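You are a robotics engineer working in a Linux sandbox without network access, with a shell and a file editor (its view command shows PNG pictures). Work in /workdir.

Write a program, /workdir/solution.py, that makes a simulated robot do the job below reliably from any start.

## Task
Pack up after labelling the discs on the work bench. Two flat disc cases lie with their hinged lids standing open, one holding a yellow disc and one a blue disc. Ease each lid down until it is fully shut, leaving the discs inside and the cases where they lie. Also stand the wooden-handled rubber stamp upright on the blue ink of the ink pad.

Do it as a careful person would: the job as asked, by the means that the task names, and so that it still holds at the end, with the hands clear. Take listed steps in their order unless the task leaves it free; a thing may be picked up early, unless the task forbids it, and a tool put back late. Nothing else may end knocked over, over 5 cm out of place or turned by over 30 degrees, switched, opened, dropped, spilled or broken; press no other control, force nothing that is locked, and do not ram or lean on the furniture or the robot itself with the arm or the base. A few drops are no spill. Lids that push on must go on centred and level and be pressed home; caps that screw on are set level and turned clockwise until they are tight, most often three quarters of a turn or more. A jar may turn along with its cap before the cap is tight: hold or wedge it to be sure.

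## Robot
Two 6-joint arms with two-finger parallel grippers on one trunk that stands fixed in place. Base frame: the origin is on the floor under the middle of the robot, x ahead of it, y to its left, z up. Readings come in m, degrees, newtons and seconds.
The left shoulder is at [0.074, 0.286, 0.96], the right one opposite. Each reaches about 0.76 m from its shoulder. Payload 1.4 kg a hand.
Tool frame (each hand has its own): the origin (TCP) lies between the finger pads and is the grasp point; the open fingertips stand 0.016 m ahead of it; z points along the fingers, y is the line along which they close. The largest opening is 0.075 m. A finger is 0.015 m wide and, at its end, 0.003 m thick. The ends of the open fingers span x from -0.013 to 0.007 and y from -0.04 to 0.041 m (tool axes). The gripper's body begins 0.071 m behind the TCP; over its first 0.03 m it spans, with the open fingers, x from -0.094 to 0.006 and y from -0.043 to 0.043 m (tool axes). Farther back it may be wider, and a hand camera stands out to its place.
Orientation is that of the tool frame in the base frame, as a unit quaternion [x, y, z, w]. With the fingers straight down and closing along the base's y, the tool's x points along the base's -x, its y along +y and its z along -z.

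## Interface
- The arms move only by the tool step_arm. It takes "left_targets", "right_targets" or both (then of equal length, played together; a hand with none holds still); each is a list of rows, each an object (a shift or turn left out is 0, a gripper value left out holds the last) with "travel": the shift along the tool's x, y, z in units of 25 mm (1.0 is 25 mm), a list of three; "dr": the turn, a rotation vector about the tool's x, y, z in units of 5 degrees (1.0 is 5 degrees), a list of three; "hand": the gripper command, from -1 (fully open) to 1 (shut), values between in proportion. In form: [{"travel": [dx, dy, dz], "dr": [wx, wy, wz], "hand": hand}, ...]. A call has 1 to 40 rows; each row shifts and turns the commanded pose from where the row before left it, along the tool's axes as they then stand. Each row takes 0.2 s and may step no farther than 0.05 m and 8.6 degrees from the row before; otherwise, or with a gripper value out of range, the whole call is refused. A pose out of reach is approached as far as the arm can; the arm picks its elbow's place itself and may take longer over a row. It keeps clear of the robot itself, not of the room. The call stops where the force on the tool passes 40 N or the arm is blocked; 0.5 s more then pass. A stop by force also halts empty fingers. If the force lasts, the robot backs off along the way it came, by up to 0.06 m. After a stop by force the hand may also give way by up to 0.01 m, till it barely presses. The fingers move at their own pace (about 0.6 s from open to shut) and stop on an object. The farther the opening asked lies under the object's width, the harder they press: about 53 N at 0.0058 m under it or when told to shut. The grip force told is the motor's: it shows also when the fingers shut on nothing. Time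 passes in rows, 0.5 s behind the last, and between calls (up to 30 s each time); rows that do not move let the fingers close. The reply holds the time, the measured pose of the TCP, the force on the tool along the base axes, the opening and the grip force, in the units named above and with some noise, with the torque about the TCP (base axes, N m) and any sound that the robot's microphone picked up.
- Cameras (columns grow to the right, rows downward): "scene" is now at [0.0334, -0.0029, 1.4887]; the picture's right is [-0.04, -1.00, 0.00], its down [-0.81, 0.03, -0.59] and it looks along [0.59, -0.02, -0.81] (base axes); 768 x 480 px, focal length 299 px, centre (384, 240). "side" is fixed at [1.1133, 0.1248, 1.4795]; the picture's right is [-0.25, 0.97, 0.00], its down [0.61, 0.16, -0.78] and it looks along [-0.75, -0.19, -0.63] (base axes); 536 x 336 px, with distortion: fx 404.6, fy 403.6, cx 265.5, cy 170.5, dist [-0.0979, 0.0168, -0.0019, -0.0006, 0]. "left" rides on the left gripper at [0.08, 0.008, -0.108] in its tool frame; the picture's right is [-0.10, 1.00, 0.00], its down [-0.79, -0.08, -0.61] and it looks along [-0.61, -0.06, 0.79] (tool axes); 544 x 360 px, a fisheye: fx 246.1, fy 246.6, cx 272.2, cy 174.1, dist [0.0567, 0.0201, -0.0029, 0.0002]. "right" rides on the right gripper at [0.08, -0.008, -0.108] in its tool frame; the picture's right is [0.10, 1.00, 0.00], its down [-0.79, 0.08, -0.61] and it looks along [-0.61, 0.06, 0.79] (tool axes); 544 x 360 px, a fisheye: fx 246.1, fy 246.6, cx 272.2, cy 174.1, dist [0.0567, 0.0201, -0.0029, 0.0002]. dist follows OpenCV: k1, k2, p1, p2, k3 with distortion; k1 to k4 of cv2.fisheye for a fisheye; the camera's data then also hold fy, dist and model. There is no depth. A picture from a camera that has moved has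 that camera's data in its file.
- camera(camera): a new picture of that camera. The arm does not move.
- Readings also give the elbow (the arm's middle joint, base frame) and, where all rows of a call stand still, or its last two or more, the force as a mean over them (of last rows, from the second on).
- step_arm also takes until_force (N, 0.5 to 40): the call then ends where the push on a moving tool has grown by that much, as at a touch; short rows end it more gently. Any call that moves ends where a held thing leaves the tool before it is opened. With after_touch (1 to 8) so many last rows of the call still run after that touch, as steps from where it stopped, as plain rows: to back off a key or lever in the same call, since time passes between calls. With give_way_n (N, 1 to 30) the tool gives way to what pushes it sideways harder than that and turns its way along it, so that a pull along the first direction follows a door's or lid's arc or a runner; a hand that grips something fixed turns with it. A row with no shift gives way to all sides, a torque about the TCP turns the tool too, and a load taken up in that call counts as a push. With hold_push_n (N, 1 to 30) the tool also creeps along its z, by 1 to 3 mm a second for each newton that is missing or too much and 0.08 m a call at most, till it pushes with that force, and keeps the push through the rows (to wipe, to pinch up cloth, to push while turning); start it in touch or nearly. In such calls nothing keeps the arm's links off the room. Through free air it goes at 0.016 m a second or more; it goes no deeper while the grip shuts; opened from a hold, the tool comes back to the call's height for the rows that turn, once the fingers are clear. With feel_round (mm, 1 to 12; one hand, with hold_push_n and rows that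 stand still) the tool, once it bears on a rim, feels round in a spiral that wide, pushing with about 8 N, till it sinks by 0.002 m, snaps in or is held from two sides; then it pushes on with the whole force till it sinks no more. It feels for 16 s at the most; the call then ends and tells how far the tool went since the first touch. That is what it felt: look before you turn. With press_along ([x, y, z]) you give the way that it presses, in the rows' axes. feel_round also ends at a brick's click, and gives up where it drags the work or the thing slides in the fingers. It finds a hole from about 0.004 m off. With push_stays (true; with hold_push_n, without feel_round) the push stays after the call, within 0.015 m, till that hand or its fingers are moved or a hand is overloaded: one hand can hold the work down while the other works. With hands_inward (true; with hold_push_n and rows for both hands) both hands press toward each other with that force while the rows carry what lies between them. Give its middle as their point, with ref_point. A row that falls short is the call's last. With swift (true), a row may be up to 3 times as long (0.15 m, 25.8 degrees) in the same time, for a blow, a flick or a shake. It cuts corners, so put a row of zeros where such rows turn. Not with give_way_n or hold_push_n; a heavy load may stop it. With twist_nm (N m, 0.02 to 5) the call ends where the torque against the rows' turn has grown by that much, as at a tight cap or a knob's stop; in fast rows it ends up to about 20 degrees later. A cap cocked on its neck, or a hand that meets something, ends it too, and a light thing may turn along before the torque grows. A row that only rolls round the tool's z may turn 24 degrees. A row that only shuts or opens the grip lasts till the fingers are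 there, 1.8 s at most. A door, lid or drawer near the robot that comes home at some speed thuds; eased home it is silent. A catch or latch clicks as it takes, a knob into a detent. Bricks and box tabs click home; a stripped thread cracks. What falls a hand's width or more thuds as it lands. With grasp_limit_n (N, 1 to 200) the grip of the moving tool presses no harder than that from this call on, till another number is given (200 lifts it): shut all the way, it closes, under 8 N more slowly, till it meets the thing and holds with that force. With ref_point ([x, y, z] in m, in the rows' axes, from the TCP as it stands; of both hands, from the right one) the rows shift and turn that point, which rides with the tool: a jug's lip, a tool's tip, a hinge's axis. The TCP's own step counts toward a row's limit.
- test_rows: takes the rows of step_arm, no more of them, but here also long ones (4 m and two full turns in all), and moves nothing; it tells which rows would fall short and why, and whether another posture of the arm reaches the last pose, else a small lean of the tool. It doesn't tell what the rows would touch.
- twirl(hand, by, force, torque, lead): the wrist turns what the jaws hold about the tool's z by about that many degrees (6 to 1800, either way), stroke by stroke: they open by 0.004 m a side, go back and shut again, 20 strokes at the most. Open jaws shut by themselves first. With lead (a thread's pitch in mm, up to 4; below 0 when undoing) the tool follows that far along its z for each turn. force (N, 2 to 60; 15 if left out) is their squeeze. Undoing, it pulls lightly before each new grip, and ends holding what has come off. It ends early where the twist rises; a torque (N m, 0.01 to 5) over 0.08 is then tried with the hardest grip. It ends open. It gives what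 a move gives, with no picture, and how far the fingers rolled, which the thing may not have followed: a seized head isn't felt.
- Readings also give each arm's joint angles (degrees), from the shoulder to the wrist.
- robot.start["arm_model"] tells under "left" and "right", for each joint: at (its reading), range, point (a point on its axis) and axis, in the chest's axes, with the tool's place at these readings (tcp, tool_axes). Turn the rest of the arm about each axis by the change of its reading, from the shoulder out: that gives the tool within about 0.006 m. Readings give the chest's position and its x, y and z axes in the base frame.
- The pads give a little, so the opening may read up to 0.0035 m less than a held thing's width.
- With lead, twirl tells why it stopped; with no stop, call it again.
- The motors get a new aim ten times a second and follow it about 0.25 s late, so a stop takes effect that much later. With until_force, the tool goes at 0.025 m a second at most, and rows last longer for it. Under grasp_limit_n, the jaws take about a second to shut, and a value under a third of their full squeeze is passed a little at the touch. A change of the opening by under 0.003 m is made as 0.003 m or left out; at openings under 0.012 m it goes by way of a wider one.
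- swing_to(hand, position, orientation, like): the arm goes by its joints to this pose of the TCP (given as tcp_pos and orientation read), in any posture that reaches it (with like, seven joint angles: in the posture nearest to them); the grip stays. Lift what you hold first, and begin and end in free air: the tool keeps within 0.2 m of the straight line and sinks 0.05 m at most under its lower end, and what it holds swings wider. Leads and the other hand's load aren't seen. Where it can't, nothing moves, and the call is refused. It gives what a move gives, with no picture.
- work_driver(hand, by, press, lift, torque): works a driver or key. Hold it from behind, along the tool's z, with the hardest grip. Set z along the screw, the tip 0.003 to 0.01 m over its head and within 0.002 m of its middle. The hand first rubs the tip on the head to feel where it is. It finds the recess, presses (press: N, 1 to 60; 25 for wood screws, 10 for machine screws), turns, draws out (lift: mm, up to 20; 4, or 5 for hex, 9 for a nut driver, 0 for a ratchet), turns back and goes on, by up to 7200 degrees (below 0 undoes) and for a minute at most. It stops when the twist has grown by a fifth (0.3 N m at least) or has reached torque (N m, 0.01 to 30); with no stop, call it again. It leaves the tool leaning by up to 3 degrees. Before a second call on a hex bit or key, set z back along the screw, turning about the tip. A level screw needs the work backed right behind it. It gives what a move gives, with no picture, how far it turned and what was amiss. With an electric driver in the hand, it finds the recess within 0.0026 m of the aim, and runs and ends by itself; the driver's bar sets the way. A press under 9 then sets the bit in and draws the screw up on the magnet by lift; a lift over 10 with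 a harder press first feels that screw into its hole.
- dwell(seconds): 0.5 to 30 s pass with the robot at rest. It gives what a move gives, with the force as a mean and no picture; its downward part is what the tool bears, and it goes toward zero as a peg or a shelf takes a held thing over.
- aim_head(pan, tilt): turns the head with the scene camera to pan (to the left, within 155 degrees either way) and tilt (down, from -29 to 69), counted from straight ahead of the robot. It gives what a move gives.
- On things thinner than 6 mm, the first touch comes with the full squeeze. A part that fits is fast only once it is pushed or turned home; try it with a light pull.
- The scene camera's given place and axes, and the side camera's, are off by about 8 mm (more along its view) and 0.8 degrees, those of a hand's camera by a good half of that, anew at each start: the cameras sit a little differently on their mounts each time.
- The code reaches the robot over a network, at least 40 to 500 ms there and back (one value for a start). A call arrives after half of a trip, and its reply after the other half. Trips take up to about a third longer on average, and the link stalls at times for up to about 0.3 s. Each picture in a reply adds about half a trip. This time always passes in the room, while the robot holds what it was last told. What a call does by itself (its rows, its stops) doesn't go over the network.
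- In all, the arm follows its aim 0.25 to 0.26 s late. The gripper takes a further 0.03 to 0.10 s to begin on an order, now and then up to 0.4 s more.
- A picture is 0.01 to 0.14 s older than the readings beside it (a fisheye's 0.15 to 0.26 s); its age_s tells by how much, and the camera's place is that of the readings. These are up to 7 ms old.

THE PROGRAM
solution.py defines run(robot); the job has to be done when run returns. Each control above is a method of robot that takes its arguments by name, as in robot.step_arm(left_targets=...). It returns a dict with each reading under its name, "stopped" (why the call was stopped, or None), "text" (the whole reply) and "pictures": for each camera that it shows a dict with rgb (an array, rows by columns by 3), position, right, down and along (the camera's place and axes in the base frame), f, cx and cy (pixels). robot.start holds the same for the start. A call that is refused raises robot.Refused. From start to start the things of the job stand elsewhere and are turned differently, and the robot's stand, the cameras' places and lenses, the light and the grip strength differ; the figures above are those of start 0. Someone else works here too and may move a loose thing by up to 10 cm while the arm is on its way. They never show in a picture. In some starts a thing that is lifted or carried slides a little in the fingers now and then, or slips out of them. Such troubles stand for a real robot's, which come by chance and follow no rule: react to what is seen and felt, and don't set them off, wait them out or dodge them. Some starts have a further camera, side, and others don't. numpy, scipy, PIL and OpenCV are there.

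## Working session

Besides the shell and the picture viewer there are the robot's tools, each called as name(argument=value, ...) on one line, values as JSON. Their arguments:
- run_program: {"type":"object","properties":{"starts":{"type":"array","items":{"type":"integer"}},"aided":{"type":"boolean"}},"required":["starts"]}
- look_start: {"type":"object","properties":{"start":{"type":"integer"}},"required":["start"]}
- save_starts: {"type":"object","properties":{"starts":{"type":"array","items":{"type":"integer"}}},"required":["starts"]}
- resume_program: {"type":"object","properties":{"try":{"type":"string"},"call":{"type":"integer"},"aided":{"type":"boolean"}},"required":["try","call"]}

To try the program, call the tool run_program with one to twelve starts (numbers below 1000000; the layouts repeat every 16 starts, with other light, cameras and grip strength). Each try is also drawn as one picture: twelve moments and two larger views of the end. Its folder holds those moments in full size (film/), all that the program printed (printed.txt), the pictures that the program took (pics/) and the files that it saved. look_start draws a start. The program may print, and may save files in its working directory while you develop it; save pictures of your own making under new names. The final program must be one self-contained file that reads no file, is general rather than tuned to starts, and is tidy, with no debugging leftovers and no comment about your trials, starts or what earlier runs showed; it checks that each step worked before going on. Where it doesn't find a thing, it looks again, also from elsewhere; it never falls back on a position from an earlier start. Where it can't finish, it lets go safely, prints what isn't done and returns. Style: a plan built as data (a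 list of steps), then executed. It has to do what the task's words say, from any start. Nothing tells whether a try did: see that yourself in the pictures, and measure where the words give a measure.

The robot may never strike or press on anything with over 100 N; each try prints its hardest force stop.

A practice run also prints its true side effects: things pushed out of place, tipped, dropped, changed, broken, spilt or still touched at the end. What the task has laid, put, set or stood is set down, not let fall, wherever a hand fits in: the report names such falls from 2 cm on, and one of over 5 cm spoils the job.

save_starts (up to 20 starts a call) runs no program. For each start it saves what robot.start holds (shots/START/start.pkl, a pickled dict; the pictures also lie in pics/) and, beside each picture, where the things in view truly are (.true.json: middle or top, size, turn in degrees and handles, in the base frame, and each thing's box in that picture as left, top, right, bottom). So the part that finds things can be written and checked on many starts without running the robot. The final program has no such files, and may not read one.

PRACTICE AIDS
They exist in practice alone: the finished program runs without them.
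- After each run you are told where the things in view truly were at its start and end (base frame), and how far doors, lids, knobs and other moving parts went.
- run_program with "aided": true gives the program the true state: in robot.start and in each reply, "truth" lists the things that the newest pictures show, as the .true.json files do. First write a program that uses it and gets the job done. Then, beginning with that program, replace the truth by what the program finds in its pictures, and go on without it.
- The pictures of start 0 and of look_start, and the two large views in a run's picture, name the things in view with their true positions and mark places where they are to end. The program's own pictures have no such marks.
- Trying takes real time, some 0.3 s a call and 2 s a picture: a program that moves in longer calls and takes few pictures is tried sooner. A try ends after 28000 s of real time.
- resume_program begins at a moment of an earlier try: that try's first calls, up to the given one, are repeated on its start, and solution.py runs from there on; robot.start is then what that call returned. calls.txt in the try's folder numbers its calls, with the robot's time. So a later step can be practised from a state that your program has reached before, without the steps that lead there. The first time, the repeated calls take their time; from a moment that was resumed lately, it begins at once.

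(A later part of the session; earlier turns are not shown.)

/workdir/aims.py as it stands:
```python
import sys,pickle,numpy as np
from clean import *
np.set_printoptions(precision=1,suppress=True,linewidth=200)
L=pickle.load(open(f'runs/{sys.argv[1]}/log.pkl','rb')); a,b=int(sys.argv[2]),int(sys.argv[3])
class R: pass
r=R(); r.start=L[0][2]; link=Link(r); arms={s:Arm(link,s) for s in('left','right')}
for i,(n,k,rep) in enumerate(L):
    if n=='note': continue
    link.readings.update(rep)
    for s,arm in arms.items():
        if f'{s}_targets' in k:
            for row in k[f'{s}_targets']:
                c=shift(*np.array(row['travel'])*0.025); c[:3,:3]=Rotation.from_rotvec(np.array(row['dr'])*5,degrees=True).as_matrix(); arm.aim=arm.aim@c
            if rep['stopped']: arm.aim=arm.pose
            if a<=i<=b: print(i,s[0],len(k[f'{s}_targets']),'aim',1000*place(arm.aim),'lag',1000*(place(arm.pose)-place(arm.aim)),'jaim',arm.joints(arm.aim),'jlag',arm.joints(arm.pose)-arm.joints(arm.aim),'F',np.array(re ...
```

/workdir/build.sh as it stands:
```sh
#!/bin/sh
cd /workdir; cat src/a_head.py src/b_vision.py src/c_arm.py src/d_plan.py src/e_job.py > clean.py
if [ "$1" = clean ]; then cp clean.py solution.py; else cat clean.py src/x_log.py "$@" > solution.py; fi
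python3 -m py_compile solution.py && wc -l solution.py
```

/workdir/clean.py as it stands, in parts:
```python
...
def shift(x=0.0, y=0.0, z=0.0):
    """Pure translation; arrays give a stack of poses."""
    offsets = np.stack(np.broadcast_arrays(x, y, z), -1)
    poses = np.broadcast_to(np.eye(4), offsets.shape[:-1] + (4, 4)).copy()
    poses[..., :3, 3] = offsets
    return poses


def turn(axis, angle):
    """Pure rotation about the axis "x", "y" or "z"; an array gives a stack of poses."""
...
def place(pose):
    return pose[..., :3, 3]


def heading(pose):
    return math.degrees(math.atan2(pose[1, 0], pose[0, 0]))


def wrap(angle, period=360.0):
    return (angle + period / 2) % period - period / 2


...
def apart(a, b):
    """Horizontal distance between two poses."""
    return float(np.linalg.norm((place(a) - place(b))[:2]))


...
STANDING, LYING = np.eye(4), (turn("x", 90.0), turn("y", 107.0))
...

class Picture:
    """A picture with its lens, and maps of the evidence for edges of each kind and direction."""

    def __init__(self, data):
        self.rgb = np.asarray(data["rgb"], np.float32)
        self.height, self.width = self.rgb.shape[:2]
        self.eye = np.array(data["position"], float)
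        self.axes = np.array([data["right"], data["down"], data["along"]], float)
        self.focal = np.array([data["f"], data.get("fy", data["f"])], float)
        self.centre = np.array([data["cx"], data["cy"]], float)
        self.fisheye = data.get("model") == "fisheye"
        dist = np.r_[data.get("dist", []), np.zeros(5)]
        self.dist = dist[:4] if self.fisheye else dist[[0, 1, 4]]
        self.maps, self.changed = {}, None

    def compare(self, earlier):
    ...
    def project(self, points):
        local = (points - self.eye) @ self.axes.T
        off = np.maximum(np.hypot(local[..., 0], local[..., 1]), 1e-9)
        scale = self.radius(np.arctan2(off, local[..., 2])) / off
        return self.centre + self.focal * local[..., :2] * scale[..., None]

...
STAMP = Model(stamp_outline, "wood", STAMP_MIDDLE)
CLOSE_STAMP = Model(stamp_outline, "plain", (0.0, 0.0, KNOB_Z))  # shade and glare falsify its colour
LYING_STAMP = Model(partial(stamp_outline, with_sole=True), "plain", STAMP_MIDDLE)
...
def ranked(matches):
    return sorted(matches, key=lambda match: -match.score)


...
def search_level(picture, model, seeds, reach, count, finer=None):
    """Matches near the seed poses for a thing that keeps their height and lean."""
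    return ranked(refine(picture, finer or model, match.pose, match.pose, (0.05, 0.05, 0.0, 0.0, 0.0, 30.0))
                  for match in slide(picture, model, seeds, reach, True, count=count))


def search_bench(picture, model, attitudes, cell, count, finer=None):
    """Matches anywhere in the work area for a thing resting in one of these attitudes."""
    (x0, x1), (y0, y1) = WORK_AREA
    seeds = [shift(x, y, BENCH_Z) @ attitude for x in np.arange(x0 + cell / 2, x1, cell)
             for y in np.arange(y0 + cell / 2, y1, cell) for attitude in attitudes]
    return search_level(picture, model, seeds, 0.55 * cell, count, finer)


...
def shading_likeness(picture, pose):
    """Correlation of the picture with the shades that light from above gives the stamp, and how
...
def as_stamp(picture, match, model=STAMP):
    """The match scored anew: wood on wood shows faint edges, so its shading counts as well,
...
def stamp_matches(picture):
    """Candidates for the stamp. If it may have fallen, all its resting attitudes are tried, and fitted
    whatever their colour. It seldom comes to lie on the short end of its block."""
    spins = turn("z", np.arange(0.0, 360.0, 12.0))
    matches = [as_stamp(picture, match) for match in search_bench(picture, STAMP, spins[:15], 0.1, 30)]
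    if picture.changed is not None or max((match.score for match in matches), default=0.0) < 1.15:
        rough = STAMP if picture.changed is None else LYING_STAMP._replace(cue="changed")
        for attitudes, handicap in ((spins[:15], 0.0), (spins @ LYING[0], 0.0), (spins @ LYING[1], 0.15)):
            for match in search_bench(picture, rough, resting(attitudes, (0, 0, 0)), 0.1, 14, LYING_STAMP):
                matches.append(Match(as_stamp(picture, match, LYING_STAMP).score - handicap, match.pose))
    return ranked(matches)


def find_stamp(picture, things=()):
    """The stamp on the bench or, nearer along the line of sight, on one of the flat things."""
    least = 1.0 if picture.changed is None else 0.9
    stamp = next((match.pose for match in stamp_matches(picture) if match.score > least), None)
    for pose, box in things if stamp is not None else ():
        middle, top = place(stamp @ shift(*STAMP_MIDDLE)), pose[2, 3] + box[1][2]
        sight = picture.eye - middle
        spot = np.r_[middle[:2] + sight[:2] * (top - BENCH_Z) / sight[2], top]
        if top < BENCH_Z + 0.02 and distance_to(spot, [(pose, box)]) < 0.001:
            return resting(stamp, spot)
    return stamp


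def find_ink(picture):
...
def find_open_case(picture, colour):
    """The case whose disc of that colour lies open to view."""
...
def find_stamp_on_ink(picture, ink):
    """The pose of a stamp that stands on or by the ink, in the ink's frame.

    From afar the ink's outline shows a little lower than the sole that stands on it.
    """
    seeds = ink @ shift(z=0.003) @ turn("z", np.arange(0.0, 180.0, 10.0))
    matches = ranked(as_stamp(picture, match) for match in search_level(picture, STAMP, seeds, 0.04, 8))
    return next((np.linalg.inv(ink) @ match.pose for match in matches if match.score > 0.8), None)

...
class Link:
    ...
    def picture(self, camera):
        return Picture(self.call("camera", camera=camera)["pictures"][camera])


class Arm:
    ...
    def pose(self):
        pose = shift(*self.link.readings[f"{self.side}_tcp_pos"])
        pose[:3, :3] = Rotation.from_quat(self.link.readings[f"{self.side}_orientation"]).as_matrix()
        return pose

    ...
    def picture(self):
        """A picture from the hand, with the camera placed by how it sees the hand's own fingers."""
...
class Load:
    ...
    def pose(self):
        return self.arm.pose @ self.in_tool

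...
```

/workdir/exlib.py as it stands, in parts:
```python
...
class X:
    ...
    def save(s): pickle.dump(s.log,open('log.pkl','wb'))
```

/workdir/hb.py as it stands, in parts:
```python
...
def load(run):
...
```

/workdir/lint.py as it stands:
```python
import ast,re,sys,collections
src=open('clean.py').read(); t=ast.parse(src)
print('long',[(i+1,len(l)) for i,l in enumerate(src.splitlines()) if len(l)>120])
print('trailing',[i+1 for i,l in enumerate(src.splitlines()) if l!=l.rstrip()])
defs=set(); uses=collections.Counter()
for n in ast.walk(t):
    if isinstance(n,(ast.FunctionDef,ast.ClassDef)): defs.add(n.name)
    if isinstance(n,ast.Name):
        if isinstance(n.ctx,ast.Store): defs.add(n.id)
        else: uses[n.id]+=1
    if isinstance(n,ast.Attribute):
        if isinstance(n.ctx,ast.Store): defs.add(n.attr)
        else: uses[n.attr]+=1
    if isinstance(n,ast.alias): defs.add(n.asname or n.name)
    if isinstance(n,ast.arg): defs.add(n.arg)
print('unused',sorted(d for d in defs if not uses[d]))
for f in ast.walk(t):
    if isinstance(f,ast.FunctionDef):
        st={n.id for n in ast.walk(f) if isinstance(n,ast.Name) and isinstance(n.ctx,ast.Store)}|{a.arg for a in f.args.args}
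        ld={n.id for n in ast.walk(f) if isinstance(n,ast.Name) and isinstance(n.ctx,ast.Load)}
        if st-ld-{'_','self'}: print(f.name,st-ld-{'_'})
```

```bash
cd /workdir && python3 - <<'EOF'
p='src/b_vision.py'; s=open(p).read()
s=s.replace('''class Picture:
''','''def balanced(rgb):
    """A wide view rid of the colour cast that the room's grey things show."""
    logs = np.log(cv2.GaussianBlur(rgb, (0, 0), 1.5)[::4, ::4].reshape(-1, 3) + 8)
    hues = (logs - logs[:, 1:2])[(logs.mean(1) > 4.3) & (logs.max(1) < 5.55)]
    cast = np.zeros(3, np.float32)
    for _ in range(3):
        cast = np.median(np.r_[hues[np.abs(hues - cast).max(1) < 0.15], [cast]], 0)
    return rgb * np.exp(-cast)


class Picture:
''',1)
s=s.replace('''        self.rgb = np.asarray(data["rgb"], np.float32)
        self.height''','''        self.fisheye = data.get("model") == "fisheye"
        self.rgb = np.asarray(data["rgb"], np.float32)
        if not self.fisheye:
            self.rgb = balanced(self.rgb)
        self.height''')
s=s.replace('''        self.fisheye = data.get("model") == "fisheye"
        dist =''','''        dist =''')
s=s.replace('''    matches = ranked(as_stamp(picture, match) for match in search_level(picture, STAMP, seeds, 0.04, 8))
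''','''    matches = ranked(as_stamp(picture, match, CLOSE_STAMP)
                     for match in search_level(picture, STAMP, seeds, 0.04, 8, CLOSE_STAMP))
''')
open(p,'w').write(s)
EOF
./build.sh
cat > k4.py <<'EOF'
import pickle,numpy as np,glob,cv2,sys
import clean as C
from clean import *
from multiprocessing import Pool
np.set_printoptions(precision=2,suppress=True,linewidth=200)
files={}
for f in sorted(glob.glob('runs/0[12]*_*/log.pkl')):
    if int(f[5:8])>=11 and int(f[5:8])!=22: files[f.split('start')[1].split('/')[0]]=f
bal=C.balanced
def work(f):
    L=pickle.load(open(f,'rb')); rs=[r for n,k,r in L if n=='camera' and k['camera']=='scene']; out=[]
    for b in (lambda x:x,bal):
        C.balanced=b
        P=Picture(rs[0]['pictures']['scene'])
        M=ranked(as_stamp(P,m) for m in search_bench(P,STAMP,turn('z',np.arange(0.,180,12)),0.1,30))
        nx=max([m.score for m in M if apart(m.pose,M[0].pose)>0.06],default=0)
        I=find_ink(P); Y=find_open_case(P,'yellow'); B=find_open_case(P,'blue')
        Q=Picture(rs[-1]['pictures']['scene']); J=find_ink(Q); on=0
        if J is not None:
            seeds = J @ shift(z=0.003) @ turn("z", np.arange(0.0, 180.0, 10.0))
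            on=max(as_stamp(Q,m,CLOSE_STAMP).score for m in search_level(Q, STAMP, seeds, 0.04, 8,CLOSE_STAMP))
        out.append((M[0].score,nx,on,M[0].pose,I,Y,B,J,find_open_case(Q,'yellow'),find_open_case(Q,'blue')))
    return f,out
with Pool(2) as pool: R=pool.map(work,list(files.values()))
pickle.dump(R,open('k4.pkl','wb'))
for k in (0,1):
    print('stamp',np.sort([o[k][0] for f,o in R])[:8],'next',np.sort([o[k][1] for f,o in R])[-4:],'on',np.sort([o[k][2] for f,o in R])[:10])
for f,(a,b) in R:
    for j in range(3,10):
        if (a[j] is None)!=(b[j] is None) or a[j] is not None and (apart(a[j],b[j])>0.004 or abs(wrap(heading(a[j])-heading(b[j]),180 if j==3 else 360))>6): print(f,j,None if a[j] is None else (place(a[j]),heading(a[j])),None if b[j] is None else (place(b[j]),heading(b[j])))
    if any(b[j] is None for j in range(3,8)) or b[8] is not None or b[9] is not None: print(f,'missing',[x is None for x in b[3:]])
print(len(R))
EOF
time python3 k4.py
```

```text
1392 solution.py
Still running in the background as job /tmp/bash_jobs.1000/3f639765feb1 (pid 8828).
```

```bash
cat /tmp/bash_jobs.1000/3f639765feb1/stdout /tmp/bash_jobs.1000/3f639765feb1/stderr
```

```text
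1392 solution.py
stamp [0.88 1.01 1.1  1.22 1.24 1.24 1.25 1.27] next [0.79 0.79 0.83 0.88] on [0.21 0.3  1.   1.29 1.31 1.33 1.33 1.34 1.38 1.38]
stamp [0.87 1.   1.01 1.09 1.23 1.24 1.24 1.25] next [0.78 0.79 0.81 0.81] on [0.2  0.31 1.3  1.34 1.35 1.36 1.37 1.39 1.4  1.4 ]
runs/016_start25/log.pkl missing [False, False, True, True, False, True, True]
87

real	11m31.243s
user	19m41.357s
sys	1m44.672s
```

```bash
cd /workdir && cat > k5.py <<'EOF'
import pickle,numpy as np,cv2
from clean import *
from PIL import Image
np.set_printoptions(precision=2,suppress=True,linewidth=200)
R=pickle.load(open('k4.pkl','rb')); R.sort(key=lambda r:r[1][1][0]); ims=[]
for f,(a,b) in R[:6]:
    L=pickle.load(open(f,'rb')); rs=[r for n,k,r in L if n=='camera' and k['camera']=='scene']
    P=Picture(rs[0]['pictures']['scene']); pose=b[3]
    M=stamp_matches(P)
    print(f,'%.2f %.2f'%(a[0],b[0]),place(pose),np.array(shading_likeness(P,pose)),'full',['%.2f %s l%.0f'%(m.score,place(m.pose),np.degrees(np.arccos(m.pose[2,2].clip(-1,1)))) for m in M[:3]])
    u,v=np.rint(P.project(place(pose))).astype(int); ims.append(cv2.resize(np.clip(P.rgb[v-40:v+24,u-32:u+32],0,255).astype(np.uint8),None,fx=4,fy=4,interpolation=cv2.INTER_CUBIC))
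Image.fromarray(np.hstack(ims)).save('pics/a.png')
EOF
python3 k5.py
```

```text
runs/016_start25/log.pkl 0.88 0.87 [0.46 0.02 0.76] [0.26 0.96] full ['2.10 [0.44 0.01 0.78] l90', '2.09 [0.44 0.01 0.78] l90', '1.00 [0.46 0.02 0.76] l0']
runs/026_start203/log.pkl 1.35 1.00 [ 0.29 -0.01  0.76] [0.37 1.  ] full ['1.00 [ 0.29 -0.01  0.76] l0', '0.99 [ 0.29 -0.01  0.76] l0', '0.99 [ 0.29 -0.01  0.76] l0']
runs/028_start65/log.pkl 1.01 1.01 [ 0.5  -0.08  0.76] [0.46 1.  ] full ['1.01 [ 0.5  -0.08  0.76] l0', '1.01 [ 0.5  -0.08  0.76] l0', '1.01 [ 0.5  -0.09  0.76] l0']
runs/013_start2/log.pkl 1.10 1.09 [ 0.35 -0.01  0.76] [0.46 1.  ] full ['1.09 [ 0.35 -0.01  0.76] l0', '1.09 [ 0.35 -0.01  0.76] l0', '1.08 [ 0.35 -0.01  0.76] l0']
runs/018_start46/log.pkl 1.24 1.23 [ 0.42 -0.01  0.76] [0.63 1.  ] full ['1.23 [ 0.42 -0.01  0.76] l0', '1.23 [ 0.42 -0.01  0.76] l0', '1.22 [ 0.42 -0.01  0.76] l0']
runs/024_start209/log.pkl 1.24 1.24 [ 0.5  -0.09  0.76] [0.4  0.98] full ['1.24 [ 0.5  -0.09  0.76] l0', '1.23 [ 0.5  -0.09  0.76] l0', '1.21 [ 0.5  -0.08  0.76] l0']
```

View /workdir/pics/a.png

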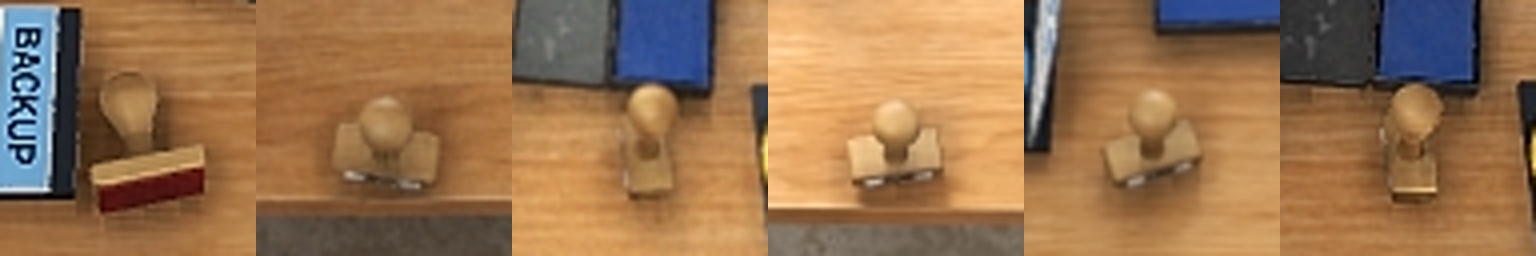

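```bash
cd /workdir && python3 - <<'EOF'
p='src/b_vision.py'; s=open(p).read()
old=s[s.index('        rough = STAMP if picture.changed'):s.index('            for match in search_bench(picture, rough')]
new='''        rough, doubt = (STAMP, 0.12) if picture.changed is None else (LYING_STAMP._replace(cue="changed"), 0.0)
        for attitudes, handicap in ((spins[:15], 0.0), (spins @ LYING[0], doubt), (spins @ LYING[1], doubt + 0.15)):
'''
s=s.replace(old,new)
s=s.replace('''    least = 1.0 if picture.changed is None else 0.9
    stamp = next((match.pose for match in stamp_matches(picture) if match.score > least), None)
''','''    stamp = next((match.pose for match in stamp_matches(picture) if match.score > 0.89), None)
''')
open(p,'w').write(s)
EOF
./build.sh; python3 lint.py; python3 aims.py 028_start70 58 72; sed -n '/def touch_down/,/return False/p' clean.py
```

```text
1391 solution.py
long []
trailing []
unused ['_', '__init__']
58 r 2 aim [736.  -66.3 867.8] lag [-2.2  2.1 -8.2] jaim [19.3 74.1 32.2 12.4 -0.4 -2.9] jlag [ 0.3  0.9 -0.7  0.7 -0.4  0.7] F [-3.5 -0.9 -0.7]
63 r 2 aim [736.  -66.3 864.8] lag [-2.5  1.8 -7.1] jaim [19.3 74.2 32.6 11.8 -0.4 -2.9] jlag [ 0.3  0.9 -1.1  1.3 -0.5  0.5] F [ 5.4  2.8 -0.1]
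64 r 2 aim [736.  -66.3 861.8] lag [-2.5  1.6 -4.3] jaim [19.3 74.3 33.1 11.3 -0.4 -2.9] jlag [ 0.3  0.8 -1.4  1.7 -0.5  0.5] F [ 2.9  2.  -0.2]
65 r 2 aim [736.  -66.3 858.8] lag [-2.7  1.2 -6. ] jaim [19.3 74.4 33.5 10.7 -0.4 -2.9] jlag [ 0.2  1.1 -1.8  2.1 -0.5  0.6] F [ 3.7  2.6 -0.3]
66 r 2 aim [736.  -66.3 855.8] lag [ -4.4   0.2 -12.2] jaim [19.3 74.6 33.9 10.2 -0.4 -2.9] jlag [ 0.2  0.8 -0.2  1.2 -0.5  0.5] F [ 6.4  2.2 -1.3]
67 r 2 aim [736.  -66.3 852.8] lag [-4.6  0.2 -9.5] jaim [19.3 74.7 34.3  9.7 -0.4 -2.9] jlag [ 0.2  0.6 -0.3  1.5 -0.5  0.6] F [-3.3 -1.  -0.8]
68 r 2 aim [736.  -66.3 849.8] lag [-3.9  0.4 -5.8] jaim [19.3 74.9 34.6  9.2 -0.4 -2.9] jlag [ 0.2  0.6 -1.   2.1 -0.5  0.5] F [-1.9 -0.1  0.2]
69 r 4 aim [736.  -66.3 849.8] lag [-2.9  0.6 -8.3] jaim [19.3 74.9 34.6  9.2 -0.4 -2.9] jlag [ 0.2  0.7 -0.5  1.  -0.5  0.5] F [-0.5  0.1 -1.3]
70 r 8 aim [671.4 -86.4 901.4] lag [-0.3 -1.6 -7.7] jaim [19.7 49.3 71.3 -0.7 -1.  -2.4] jlag [-0.1  0.9 -0.6  0.8 -0.   0. ] F [ 9.6  3.8 -0.8]
71 r 28 aim [ 240. -450. 1020.] lag [ 3.5 -0.7  1.3] jaim [-39.3  -8.9 102.8  74.5   2.9 -14. ] jlag [ 0.7  0.8 -0.9  0.2 -0.6  0.8] F [ 3.  -0.5  2.5]
    def touch_down(self, least, most, firmness=2):
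        """Sink in short steps until the hand rests on something; tells whether it does.

        Before it has sunk by the least depth, a halt may be the joints' friction.
        """
        top, halts = self.pose[2, 3], 0
        while top - self.pose[2, 3] < most:
            before = self.pose[2, 3]
            if self.follow([shift(z=-0.003) @ self.aim] * 2):
                return True
            halts = halts + 1 if before - self.pose[2, 3] < 0.001 else 0
            if halts >= (firmness if top - self.pose[2, 3] > least else 7):
                return True
        return False
```

```bash
cd /workdir && python3 - <<'EOF'
p='src/c_arm.py'; s=open(p).read()
s=s.replace('''        Before it has sunk by the least depth, a halt may be the joints' friction.
''','''        Before it has sunk by the least depth, or while it hangs under its aim, a halt may be the
        joints' friction.
''')
s=s.replace('''            if halts >= (firmness if top - self.pose[2, 3] > least else 7):
''','''            if halts >= (firmness if self.aim[2, 3] < self.pose[2, 3] < top - least else 7):
''')
open(p,'w').write(s)
EOF
./build.sh
```

```text
1392 solution.py
```

run_program(starts=[62,70,72,73,74,75,76,77,78,79,80,81])

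```text
start 62: the program ran to its end; ended at 158 s after 70 calls; force stops 0; side effects: none; picture: runs/029_start62/film.png
truly, at the start (base frame, m): mix disc case lid middle [0.5, -0.297, 0.833], turned to 100.0 degrees (shut 0.0, open 170.0); backup disc case lid middle [0.5, 0.053, 0.833], turned to 100.0 degrees (shut 0.0, open 170.0); rubber stamp middle [0.433, -0.017, 0.799], turned -70.0 degrees; ink pad top [0.571, -0.071, 0.774], turned -87.0 degrees; backup disc case middle [0.5, 0.122, 0.764], turned -180.0 degrees; backup disc middle [0.5, 0.13, 0.765], turned -180.0 degrees; mix disc case middle [0.5, -0.228, 0.764], turned -180.0 degrees; mix disc middle [0.5, -0.22, 0.765], turned -180.0 degrees; ink pad middle [0.607, -0.069, 0.768], turned -87.0 degrees
truly, at the end (base frame, m): mix disc case lid middle [0.5, -0.222, 0.77], turned to -0.0 degrees (shut 0.0, open 170.0); backup disc case lid middle [0.5, 0.129, 0.77], turned to -0.0 degrees (shut 0.0, open 170.0); rubber stamp middle [0.573, -0.071, 0.813], turned -86.0 degrees; ink pad top [0.572, -0.07, 0.774], turned -87.0 degrees; mix disc case middle [0.5, -0.228, 0.764], turned -180.0 degrees; mix disc middle [0.5, -0.22, 0.765], turned -180.0 degrees; track sheet middle [0.58, 0.39, 0.76], turned -86.0 degrees
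truly, parts that move: mix disc case lid turns from 0 (shut) to 170 (open) degrees: 100 at the start, -0 to 100 on the way, -0 at the end; backup disc case lid turns from 0 (shut) to 170 (open) degrees: 100 at the start, -0 to 100 on the way, -0 at the end; desk fan vanes turns from 0 (shut) to 180 (open) degrees: -0 at the start, -0 to -0 on the way, -0 at the end; desk fan speed dial turns from 0 (shut) to 120 (open) degrees: 0 at the start, 0 to 0 on the way, 0 at the end; kitchen scale tare button slides from 0 (shut) to 2 (open) mm: -0 at the start, -0 to -0 on the way, -0 at the end
Both cases are shut and the stamp stands on the ink.

start 70: the program ran to its end; ended at 169 s after 68 calls; force stops 0; side effects: none; picture: runs/029_start70/film.png
truly, at the start (base frame, m): mix disc case lid middle [0.55, -0.297, 0.833], turned to 100.0 degrees (shut 0.0, open 170.0); backup disc case lid middle [0.55, 0.053, 0.833], turned to 100.0 degrees (shut 0.0, open 170.0); rubber stamp middle [0.394, -0.119, 0.799], turned 149.0 degrees; ink pad top [0.729, -0.066, 0.774], turned 19.0 degrees; backup disc case middle [0.55, 0.122, 0.764], turned -180.0 degrees; backup disc middle [0.55, 0.13, 0.765], turned -180.0 degrees
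truly, at the end (base frame, m): mix disc case lid middle [0.55, -0.221, 0.77], turned to -0.0 degrees (shut 0.0, open 170.0); backup disc case lid middle [0.55, 0.128, 0.77], turned to -0.0 degrees (shut 0.0, open 170.0); rubber stamp middle [0.731, -0.066, 0.813], turned -160.0 degrees; ink pad top [0.731, -0.066, 0.774], turned 20.0 degrees
truly, parts that move: mix disc case lid turns from 0 (shut) to 170 (open) degrees: 100 at the start, -0 to 100 on the way, -0 at the end; backup disc case lid turns from 0 (shut) to 170 (open) degrees: 100 at the start, -0 to 100 on the way, -0 at the end; desk fan vanes turns from 0 (shut) to 180 (open) degrees: -0 at the start, -0 to -0 on the way, -0 at the end; desk fan speed dial turns from 0 (shut) to 120 (open) degrees: 0 at the start, 0 to 0 on the way, 0 at the end; kitchen scale tare button slides from 0 (shut) to 2 (open) mm: -0 at the start, -0 to -0 on the way, -0 at the end; spray bottle trigger turns from 0 (shut) to 20 (open) degrees: -0 at the start, -0 to -0 on the way, -0 at the end
Both cases are shut and the stamp stands on the ink.

start 72: the program ran to its end; ended at 140 s after 73 calls; force stops 0; side effects: none; picture: runs/029_start72/film.png
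truly, at the start (base frame, m): mix disc case lid middle [0.5, -0.297, 0.833], turned to 100.0 degrees (shut 0.0, open 170.0); backup disc case lid middle [0.5, 0.053, 0.833], turned to 100.0 degrees (shut 0.0, open 170.0); rubber stamp middle [0.399, -0.096, 0.799], turned 81.0 degrees; ink pad top [0.521, -0.056, 0.774], turned -82.0 degrees; backup disc case middle [0.5, 0.122, 0.764], turned -180.0 degrees; backup disc middle [0.5, 0.13, 0.765], turned -180.0 degrees; ink pad middle [0.557, -0.051, 0.768], turned -82.0 degrees; mix disc case middle [0.5, -0.228, 0.764], turned -180.0 degrees; mix disc middle [0.5, -0.22, 0.765], turned -180.0 degrees
truly, at the end (base frame, m): mix disc case lid middle [0.5, -0.222, 0.77], turned to -0.0 degrees (shut 0.0, open 170.0); backup disc case lid middle [0.5, 0.128, 0.77], turned to -0.0 degrees (shut 0.0, open 170.0); rubber stamp middle [0.527, -0.058, 0.813], turned 98.0 degrees; ink pad top [0.523, -0.058, 0.774], turned -81.0 degrees; mix disc case middle [0.5, -0.228, 0.764], turned -180.0 degrees; mix disc middle [0.5, -0.22, 0.765], turned -180.0 degrees; track sheet middle [0.58, 0.39, 0.76], turned -86.0 degrees
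truly, parts that move: mix disc case lid turns from 0 (shut) to 170 (open) degrees: 100 at the start, -0 to 100 on the way, -0 at the end; backup disc case lid turns from 0 (shut) to 170 (open) degrees: 100 at the start, -0 to 100 on the way, -0 at the end; desk fan vanes turns from 0 (shut) to 180 (open) degrees: -0 at the start, -0 to -0 on the way, -0 at the end; desk fan speed dial turns from 0 (shut) to 120 (open) degrees: 0 at the start, 0 to 0 on the way, 0 at the end
Both cases are shut and the stamp stands on the ink.

start 73: the program ran to its end; ended at 144 s after 68 calls; force stops 0; side effects: none; picture: runs/029_start73/film.png
truly, at the start (base frame, m): mix disc case lid middle [0.5, -0.297, 0.833], turned to 100.0 degrees (shut 0.0, open 170.0); backup disc case lid middle [0.5, 0.053, 0.833], turned to 100.0 degrees (shut 0.0, open 170.0); rubber stamp middle [0.394, 0.007, 0.799], turned 120.0 degrees; ink pad top [0.683, -0.052, 0.774], turned 73.0 degrees; backup disc middle [0.5, 0.13, 0.765], turned -180.0 degrees; backup disc case middle [0.5, 0.122, 0.764], turned -180.0 degrees; mix disc case middle [0.5, -0.228, 0.764], turned -180.0 degrees; mix disc middle [0.5, -0.22, 0.765], turned -180.0 degrees
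truly, at the end (base frame, m): mix disc case lid middle [0.5, -0.222, 0.77], turned to -0.0 degrees (shut 0.0, open 170.0); backup disc case lid middle [0.5, 0.128, 0.77], turned to -0.0 degrees (shut 0.0, open 170.0); rubber stamp middle [0.685, -0.052, 0.813], turned 69.0 degrees; ink pad top [0.687, -0.051, 0.774], turned 73.0 degrees; mix disc case middle [0.5, -0.228, 0.764], turned -180.0 degrees; track sheet middle [0.58, 0.39, 0.76], turned -86.0 degrees; mix disc middle [0.5, -0.22, 0.765], turned -180.0 degrees
truly, parts that move: mix disc case lid turns from 0 (shut) to 170 (open) degrees: 100 at the start, -0 to 100 on the way, -0 at the end; backup disc case lid turns from 0 (shut) to 170 (open) degrees: 100 at the start, -0 to 100 on the way, -0 at the end; desk fan vanes turns from 0 (shut) to 180 (open) degrees: -0 at the start, -0 to -0 on the way, -0 at the end; desk fan speed dial turns from 0 (shut) to 120 (open) degrees: 0 at the start, 0 to 0 on the way, 0 at the end; kitchen scale tare button slides from 0 (shut) to 2 (open) mm: -0 at the start, -0 to -0 on the way, -0 at the end; spray bottle trigger turns from 0 (shut) to 20 (open) degrees: -0 at the start, -0 to -0 on the way, -0 at the end
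Both cases are shut and the stamp stands on the ink.

start 74: the program ran to its end; ended at 151 s after 71 calls; force stops 0; side effects: none; picture: runs/029_start74/film.png
truly, at the start (base frame, m): mix disc case lid middle [0.5, -0.297, 0.833], turned to 100.0 degrees (shut 0.0, open 170.0); backup disc case lid middle [0.5, 0.053, 0.833], turned to 100.0 degrees (shut 0.0, open 170.0); rubber stamp middle [0.342, 0.072, 0.799], turned 8.0 degrees; ink pad top [0.542, -0.025, 0.774], turned -141.0 degrees; backup disc case middle [0.5, 0.122, 0.764], turned -180.0 degrees; backup disc middle [0.5, 0.13, 0.765], turned -180.0 degrees; ink pad middle [0.565, -0.053, 0.768], turned -141.0 degrees; mix disc case middle [0.5, -0.228, 0.764], turned -180.0 degrees; mix disc middle [0.5, -0.22, 0.765], turned -180.0 degrees
truly, at the end (base frame, m): mix disc case lid middle [0.5, -0.222, 0.77], turned to -0.0 degrees (shut 0.0, open 170.0); backup disc case lid middle [0.5, 0.128, 0.77], turned to -0.0 degrees (shut 0.0, open 170.0); rubber stamp middle [0.543, -0.029, 0.813], turned 40.0 degrees; ink pad top [0.544, -0.027, 0.774], turned -140.0 degrees; mix disc case middle [0.5, -0.228, 0.764], turned -180.0 degrees; mix disc middle [0.5, -0.22, 0.765], turned -180.0 degrees; track sheet middle [0.58, 0.39, 0.76], turned -86.0 degrees
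truly, parts that move: mix disc case lid turns from 0 (shut) to 170 (open) degrees: 100 at the start, -0 to 100 on the way, -0 at the end; backup disc case lid turns from 0 (shut) to 170 (open) degrees: 100 at the start, -0 to 100 on the way, -0 at the end; desk fan vanes turns from 0 (shut) to 180 (open) degrees: -0 at the start, -0 to -0 on the way, -0 at the end; desk fan speed dial turns from 0 (shut) to 120 (open) degrees: 0 at the start, 0 to 0 on the way, 0 at the end; kitchen scale tare button slides from 0 (shut) to 2 (open) mm: -0 at the start, -0 to -0 on the way, -0 at the end
Both cases are shut and the stamp stands on the ink.

start 75: the program ran to its end; ended at 158 s after 67 calls; force stops 0; side effects: none; picture: runs/029_start75/film.png
truly, at the start (base frame, m): mix disc case lid middle [0.5, -0.247, 0.833], turned to 100.0 degrees (shut 0.0, open 170.0); backup disc case lid middle [0.5, 0.103, 0.833], turned to 100.0 degrees (shut 0.0, open 170.0); rubber stamp middle [0.284, -0.008, 0.799], turned -99.0 degrees; ink pad top [0.66, -0.081, 0.774], turned -48.0 degrees; backup disc case middle [0.5, 0.172, 0.764], turned -180.0 degrees; backup disc middle [0.5, 0.18, 0.765], turned -180.0 degrees; mix disc middle [0.5, -0.17, 0.765], turned -180.0 degrees; mix disc case middle [0.5, -0.178, 0.764], turned -180.0 degrees
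truly, at the end (base frame, m): mix disc case lid middle [0.5, -0.172, 0.77], turned to -0.0 degrees (shut 0.0, open 170.0); backup disc case lid middle [0.5, 0.178, 0.77], turned to -0.0 degrees (shut 0.0, open 170.0); rubber stamp middle [0.66, -0.079, 0.813], turned 132.0 degrees; ink pad top [0.661, -0.081, 0.774], turned -48.0 degrees; track sheet middle [0.58, 0.44, 0.76], turned -86.0 degrees; mix disc case middle [0.5, -0.178, 0.764], turned 180.0 degrees
truly, parts that move: mix disc case lid turns from 0 (shut) to 170 (open) degrees: 100 at the start, -0 to 100 on the way, -0 at the end; backup disc case lid turns from 0 (shut) to 170 (open) degrees: 100 at the start, -0 to 100 on the way, -0 at the end; desk fan vanes turns from 0 (shut) to 180 (open) degrees: -0 at the start, -0 to -0 on the way, -0 at the end; desk fan speed dial turns from 0 (shut) to 120 (open) degrees: 0 at the start, 0 to 0 on the way, 0 at the end; spray bottle trigger turns from 0 (shut) to 20 (open) degrees: -0 at the start, -0 to -0 on the way, -0 at the end; kitchen scale tare button slides from 0 (shut) to 2 (open) mm: -0 at the start, -0 to -0 on the way, -0 at the end
Both cases are shut and the stamp stands on the ink.

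start 76: the program ran to its end; ended at 132 s after 66 calls; force stops 0; side effects: none; picture: runs/029_start76/film.png
truly, at the start (base frame, m): mix disc case lid middle [0.5, -0.247, 0.833], turned to 100.0 degrees (shut 0.0, open 170.0); backup disc case lid middle [0.5, 0.103, 0.833], turned to 100.0 degrees (shut 0.0, open 170.0); rubber stamp middle [0.417, 0.052, 0.799], turned 86.0 degrees; ink pad top [0.687, 0.027, 0.774], turned 31.0 degrees; backup disc case middle [0.5, 0.172, 0.764], turned -180.0 degrees; backup disc middle [0.5, 0.18, 0.765], turned -180.0 degrees; mix disc case middle [0.5, -0.178, 0.764], turned -180.0 degrees; mix disc middle [0.5, -0.17, 0.765], turned -180.0 degrees
truly, at the end (base frame, m): mix disc case lid middle [0.499, -0.173, 0.77], turned to -0.0 degrees (shut 0.0, open 170.0); backup disc case lid middle [0.5, 0.178, 0.77], turned to -0.0 degrees (shut 0.0, open 170.0); rubber stamp middle [0.688, 0.031, 0.813], turned 24.0 degrees; ink pad top [0.687, 0.027, 0.774], turned 31.0 degrees; track sheet middle [0.58, 0.44, 0.76], turned -86.0 degrees
truly, parts that move: mix disc case lid turns from 0 (shut) to 170 (open) degrees: 100 at the start, -0 to 100 on the way, -0 at the end; backup disc case lid turns from 0 (shut) to 170 (open) degrees: 100 at the start, -0 to 100 on the way, -0 at the end; desk fan vanes turns from 0 (shut) to 180 (open) degrees: -0 at the start, -0 to -0 on the way, -0 at the end; desk fan speed dial turns from 0 (shut) to 120 (open) degrees: 0 at the start, 0 to 0 on the way, 0 at the end; kitchen scale tare button slides from 0 (shut) to 2 (open) mm: -0 at the start, -0 to -0 on the way, -0 at the end; spray bottle trigger turns from 0 (shut) to 20 (open) degrees: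 -0 at the start, -0 to -0 on the way, -0 at the end
Both cases are shut and the stamp stands on the ink.

start 77: the program ran to its end; ended at 260 s after 154 calls; force stops 0; side effects: none; picture: runs/029_start77/film.png
truly, at the start (base frame, m): mix disc case lid middle [0.55, -0.297, 0.833], turned to 100.0 degrees (shut 0.0, open 170.0); backup disc case lid middle [0.55, 0.053, 0.833], turned to 100.0 degrees (shut 0.0, open 170.0); rubber stamp middle [0.363, -0.058, 0.799], turned -168.0 degrees; ink pad top [0.637, -0.025, 0.774], turned 106.0 degrees; backup disc middle [0.55, 0.13, 0.765], turned -180.0 degrees; backup disc case middle [0.55, 0.122, 0.764], turned -180.0 degrees; ink pad middle [0.602, -0.035, 0.768], turned 106.0 degrees
truly, at the end (base frame, m): mix disc case lid middle [0.55, -0.222, 0.77], turned to -0.0 degrees (shut 0.0, open 170.0); backup disc case lid middle [0.55, 0.128, 0.77], turned to -0.0 degrees (shut 0.0, open 170.0); rubber stamp middle [0.644, -0.028, 0.813], turned 116.0 degrees; ink pad top [0.641, -0.026, 0.774], turned 106.0 degrees
truly, parts that move: mix disc case lid turns from 0 (shut) to 170 (open) degrees: 100 at the start, -0 to 100 on the way, -0 at the end; backup disc case lid turns from 0 (shut) to 170 (open) degrees: 100 at the start, -0 to 100 on the way, -0 at the end; desk fan vanes turns from 0 (shut) to 180 (open) degrees: -0 at the start, -0 to -0 on the way, -0 at the end; desk fan speed dial turns from 0 (shut) to 120 (open) degrees: 0 at the start, 0 to 0 on the way, 0 at the end; kitchen scale tare button slides from 0 (shut) to 2 (open) mm: -0 at the start, -0 to -0 on the way, -0 at the end; spray bottle trigger turns from 0 (shut) to 20 (open) degrees: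 -0 at the start, -0 to -0 on the way, -0 at the end
Both cases are shut and the stamp stands on the ink.

start 78: the program ran to its end; ended at 144 s after 70 calls; force stops 0; side effects: none; picture: runs/029_start78/film.png
truly, at the start (base frame, m): mix disc case lid middle [0.5, -0.297, 0.833], turned to 100.0 degrees (shut 0.0, open 170.0); backup disc case lid middle [0.5, 0.053, 0.833], turned to 100.0 degrees (shut 0.0, open 170.0); rubber stamp middle [0.433, -0.017, 0.799], turned -70.0 degrees; ink pad top [0.571, -0.071, 0.774], turned -87.0 degrees; backup disc case middle [0.5, 0.122, 0.764], turned -180.0 degrees; backup disc middle [0.5, 0.13, 0.765], turned -180.0 degrees; mix disc case middle [0.5, -0.228, 0.764], turned -180.0 degrees; ink pad middle [0.607, -0.069, 0.768], turned -87.0 degrees; mix disc middle [0.5, -0.22, 0.765], turned -180.0 degrees
truly, at the end (base frame, m): mix disc case lid middle [0.5, -0.222, 0.77], turned to -0.0 degrees (shut 0.0, open 170.0); backup disc case lid middle [0.5, 0.128, 0.77], turned to -0.0 degrees (shut 0.0, open 170.0); rubber stamp middle [0.575, -0.073, 0.813], turned -85.0 degrees; ink pad top [0.571, -0.071, 0.774], turned -87.0 degrees; mix disc case middle [0.5, -0.228, 0.764], turned -180.0 degrees; mix disc middle [0.5, -0.22, 0.765], turned -180.0 degrees; track sheet middle [0.58, 0.39, 0.76], turned -86.0 degrees
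truly, parts that move: mix disc case lid turns from 0 (shut) to 170 (open) degrees: 100 at the start, -0 to 100 on the way, -0 at the end; backup disc case lid turns from 0 (shut) to 170 (open) degrees: 100 at the start, -0 to 100 on the way, -0 at the end; desk fan vanes turns from 0 (shut) to 180 (open) degrees: -0 at the start, -0 to -0 on the way, -0 at the end; desk fan speed dial turns from 0 (shut) to 120 (open) degrees: 0 at the start, 0 to 0 on the way, 0 at the end; kitchen scale tare button slides from 0 (shut) to 2 (open) mm: -0 at the start, -0 to -0 on the way, -0 at the end
Both cases are shut and the stamp stands on the ink.

start 79: the program ran to its end; ended at 169 s after 80 calls; force stops 0; side effects: none; picture: runs/029_start79/film.png
truly, at the start (base frame, m): mix disc case lid middle [0.5, -0.297, 0.833], turned to 100.0 degrees (shut 0.0, open 170.0); backup disc case lid middle [0.5, 0.053, 0.833], turned to 100.0 degrees (shut 0.0, open 170.0); rubber stamp middle [0.347, -0.053, 0.799], turned 147.0 degrees; ink pad top [0.627, -0.028, 0.774], turned -129.0 degrees; backup disc middle [0.5, 0.13, 0.765], turned -180.0 degrees; backup disc case middle [0.5, 0.122, 0.764], turned -180.0 degrees; mix disc case middle [0.5, -0.228, 0.764], turned -180.0 degrees; mix disc middle [0.5, -0.22, 0.765], turned -180.0 degrees
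truly, at the end (base frame, m): mix disc case lid middle [0.5, -0.222, 0.77], turned to -0.0 degrees (shut 0.0, open 170.0); backup disc case lid middle [0.5, 0.128, 0.77], turned to -0.0 degrees (shut 0.0, open 170.0); rubber stamp middle [0.622, -0.03, 0.813], turned 50.0 degrees; ink pad top [0.63, -0.026, 0.774], turned -129.0 degrees; mix disc case middle [0.5, -0.228, 0.764], turned 180.0 degrees; track sheet middle [0.58, 0.39, 0.76], turned -86.0 degrees; mix disc middle [0.5, -0.22, 0.765], turned 180.0 degrees
truly, parts that move: mix disc case lid turns from 0 (shut) to 170 (open) degrees: 100 at the start, -0 to 100 on the way, -0 at the end; backup disc case lid turns from 0 (shut) to 170 (open) degrees: 100 at the start, -0 to 100 on the way, -0 at the end; desk fan vanes turns from 0 (shut) to 180 (open) degrees: -0 at the start, -0 to -0 on the way, -0 at the end; desk fan speed dial turns from 0 (shut) to 120 (open) degrees: 0 at the start, 0 to 0 on the way, 0 at the end; kitchen scale tare button slides from 0 (shut) to 2 (open) mm: -0 at the start, -0 to -0 on the way, -0 at the end; spray bottle trigger turns from 0 (shut) to 20 (open) degrees: -0 at the start, -0 to -0 on the way, -0 at the end
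Both cases are shut and the stamp stands on the ink.

start 80: the program ran to its end; ended at 152 s after 72 calls; force stops 0; side effects: none; picture: runs/029_start80/film.png
truly, at the start (base frame, m): mix disc case lid middle [0.5, -0.297, 0.833], turned to 100.0 degrees (shut 0.0, open 170.0); backup disc case lid middle [0.5, 0.053, 0.833], turned to 100.0 degrees (shut 0.0, open 170.0); rubber stamp middle [0.33, -0.05, 0.799], turned 13.0 degrees; ink pad top [0.643, -0.19, 0.774], turned -6.0 degrees; backup disc case middle [0.5, 0.122, 0.764], turned -180.0 degrees; backup disc middle [0.5, 0.13, 0.765], turned -180.0 degrees; mix disc middle [0.5, -0.22, 0.765], turned -180.0 degrees; mix disc case middle [0.5, -0.228, 0.764], turned -180.0 degrees
truly, at the end (base frame, m): mix disc case lid middle [0.5, -0.221, 0.77], turned to -0.0 degrees (shut 0.0, open 170.0); backup disc case lid middle [0.5, 0.129, 0.77], turned to -0.0 degrees (shut 0.0, open 170.0); rubber stamp middle [0.649, -0.188, 0.813], turned -5.0 degrees; ink pad top [0.646, -0.19, 0.774], turned -5.0 degrees; track sheet middle [0.58, 0.39, 0.76], turned -86.0 degrees; mix disc case middle [0.5, -0.228, 0.764], turned -180.0 degrees; mix disc middle [0.5, -0.22, 0.765], turned -180.0 degrees
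truly, parts that move: mix disc case lid turns from 0 (shut) to 170 (open) degrees: 100 at the start, -0 to 100 on the way, -0 at the end; backup disc case lid turns from 0 (shut) to 170 (open) degrees: 100 at the start, -0 to 100 on the way, -0 at the end; desk fan vanes turns from 0 (shut) to 180 (open) degrees: -0 at the start, -0 to -0 on the way, -0 at the end; desk fan speed dial turns from 0 (shut) to 120 (open) degrees: 0 at the start, 0 to 0 on the way, 0 at the end; spray bottle trigger turns from 0 (shut) to 20 (open) degrees: -0 at the start, -0 to -0 on the way, -0 at the end; kitchen scale tare button slides from 0 (shut) to 2 (open) mm: -0 at the start, -0 to -0 on the way, -0 at the end
Both cases are shut and the stamp stands on the ink.

start 81: the program ran to its end; ended at 160 s after 77 calls; force stops 0; side effects: none; picture: runs/029_start81/film.png
truly, at the start (base frame, m): mix disc case lid middle [0.5, -0.297, 0.833], turned to 100.0 degrees (shut 0.0, open 170.0); backup disc case lid middle [0.5, 0.053, 0.833], turned to 100.0 degrees (shut 0.0, open 170.0); rubber stamp middle [0.501, -0.081, 0.799], turned -176.0 degrees; ink pad top [0.61, -0.1, 0.774], turned -6.0 degrees; backup disc case middle [0.5, 0.122, 0.764], turned -180.0 degrees; backup disc middle [0.5, 0.13, 0.765], turned -180.0 degrees; mix disc case middle [0.5, -0.228, 0.764], turned -180.0 degrees; mix disc middle [0.5, -0.22, 0.765], turned -180.0 degrees; ink pad middle [0.614, -0.064, 0.768], turned -6.0 degrees
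truly, at the end (base frame, m): mix disc case lid middle [0.5, -0.221, 0.77], turned to -0.0 degrees (shut 0.0, open 170.0); backup disc case lid middle [0.5, 0.129, 0.77], turned to -0.0 degrees (shut 0.0, open 170.0); rubber stamp middle [0.615, -0.097, 0.813], turned 174.0 degrees; ink pad top [0.613, -0.099, 0.774], turned -5.0 degrees; mix disc case middle [0.5, -0.228, 0.764], turned -180.0 degrees; mix disc middle [0.5, -0.22, 0.765], turned -180.0 degrees; track sheet middle [0.58, 0.39, 0.76], turned -86.0 degrees
truly, parts that move: mix disc case lid turns from 0 (shut) to 170 (open) degrees: 100 at the start, -0 to 100 on the way, -0 at the end; backup disc case lid turns from 0 (shut) to 170 (open) degrees: 100 at the start, -0 to 100 on the way, -0 at the end; desk fan vanes turns from 0 (shut) to 180 (open) degrees: -0 at the start, -0 to -0 on the way, -0 at the end; desk fan speed dial turns from 0 (shut) to 120 (open) degrees: 0 at the start, 0 to 0 on the way, 0 at the end; kitchen scale tare button slides from 0 (shut) to 2 (open) mm: -0 at the start, -0 to -0 on the way, -0 at the end
Both cases are shut and the stamp stands on the ink.
```

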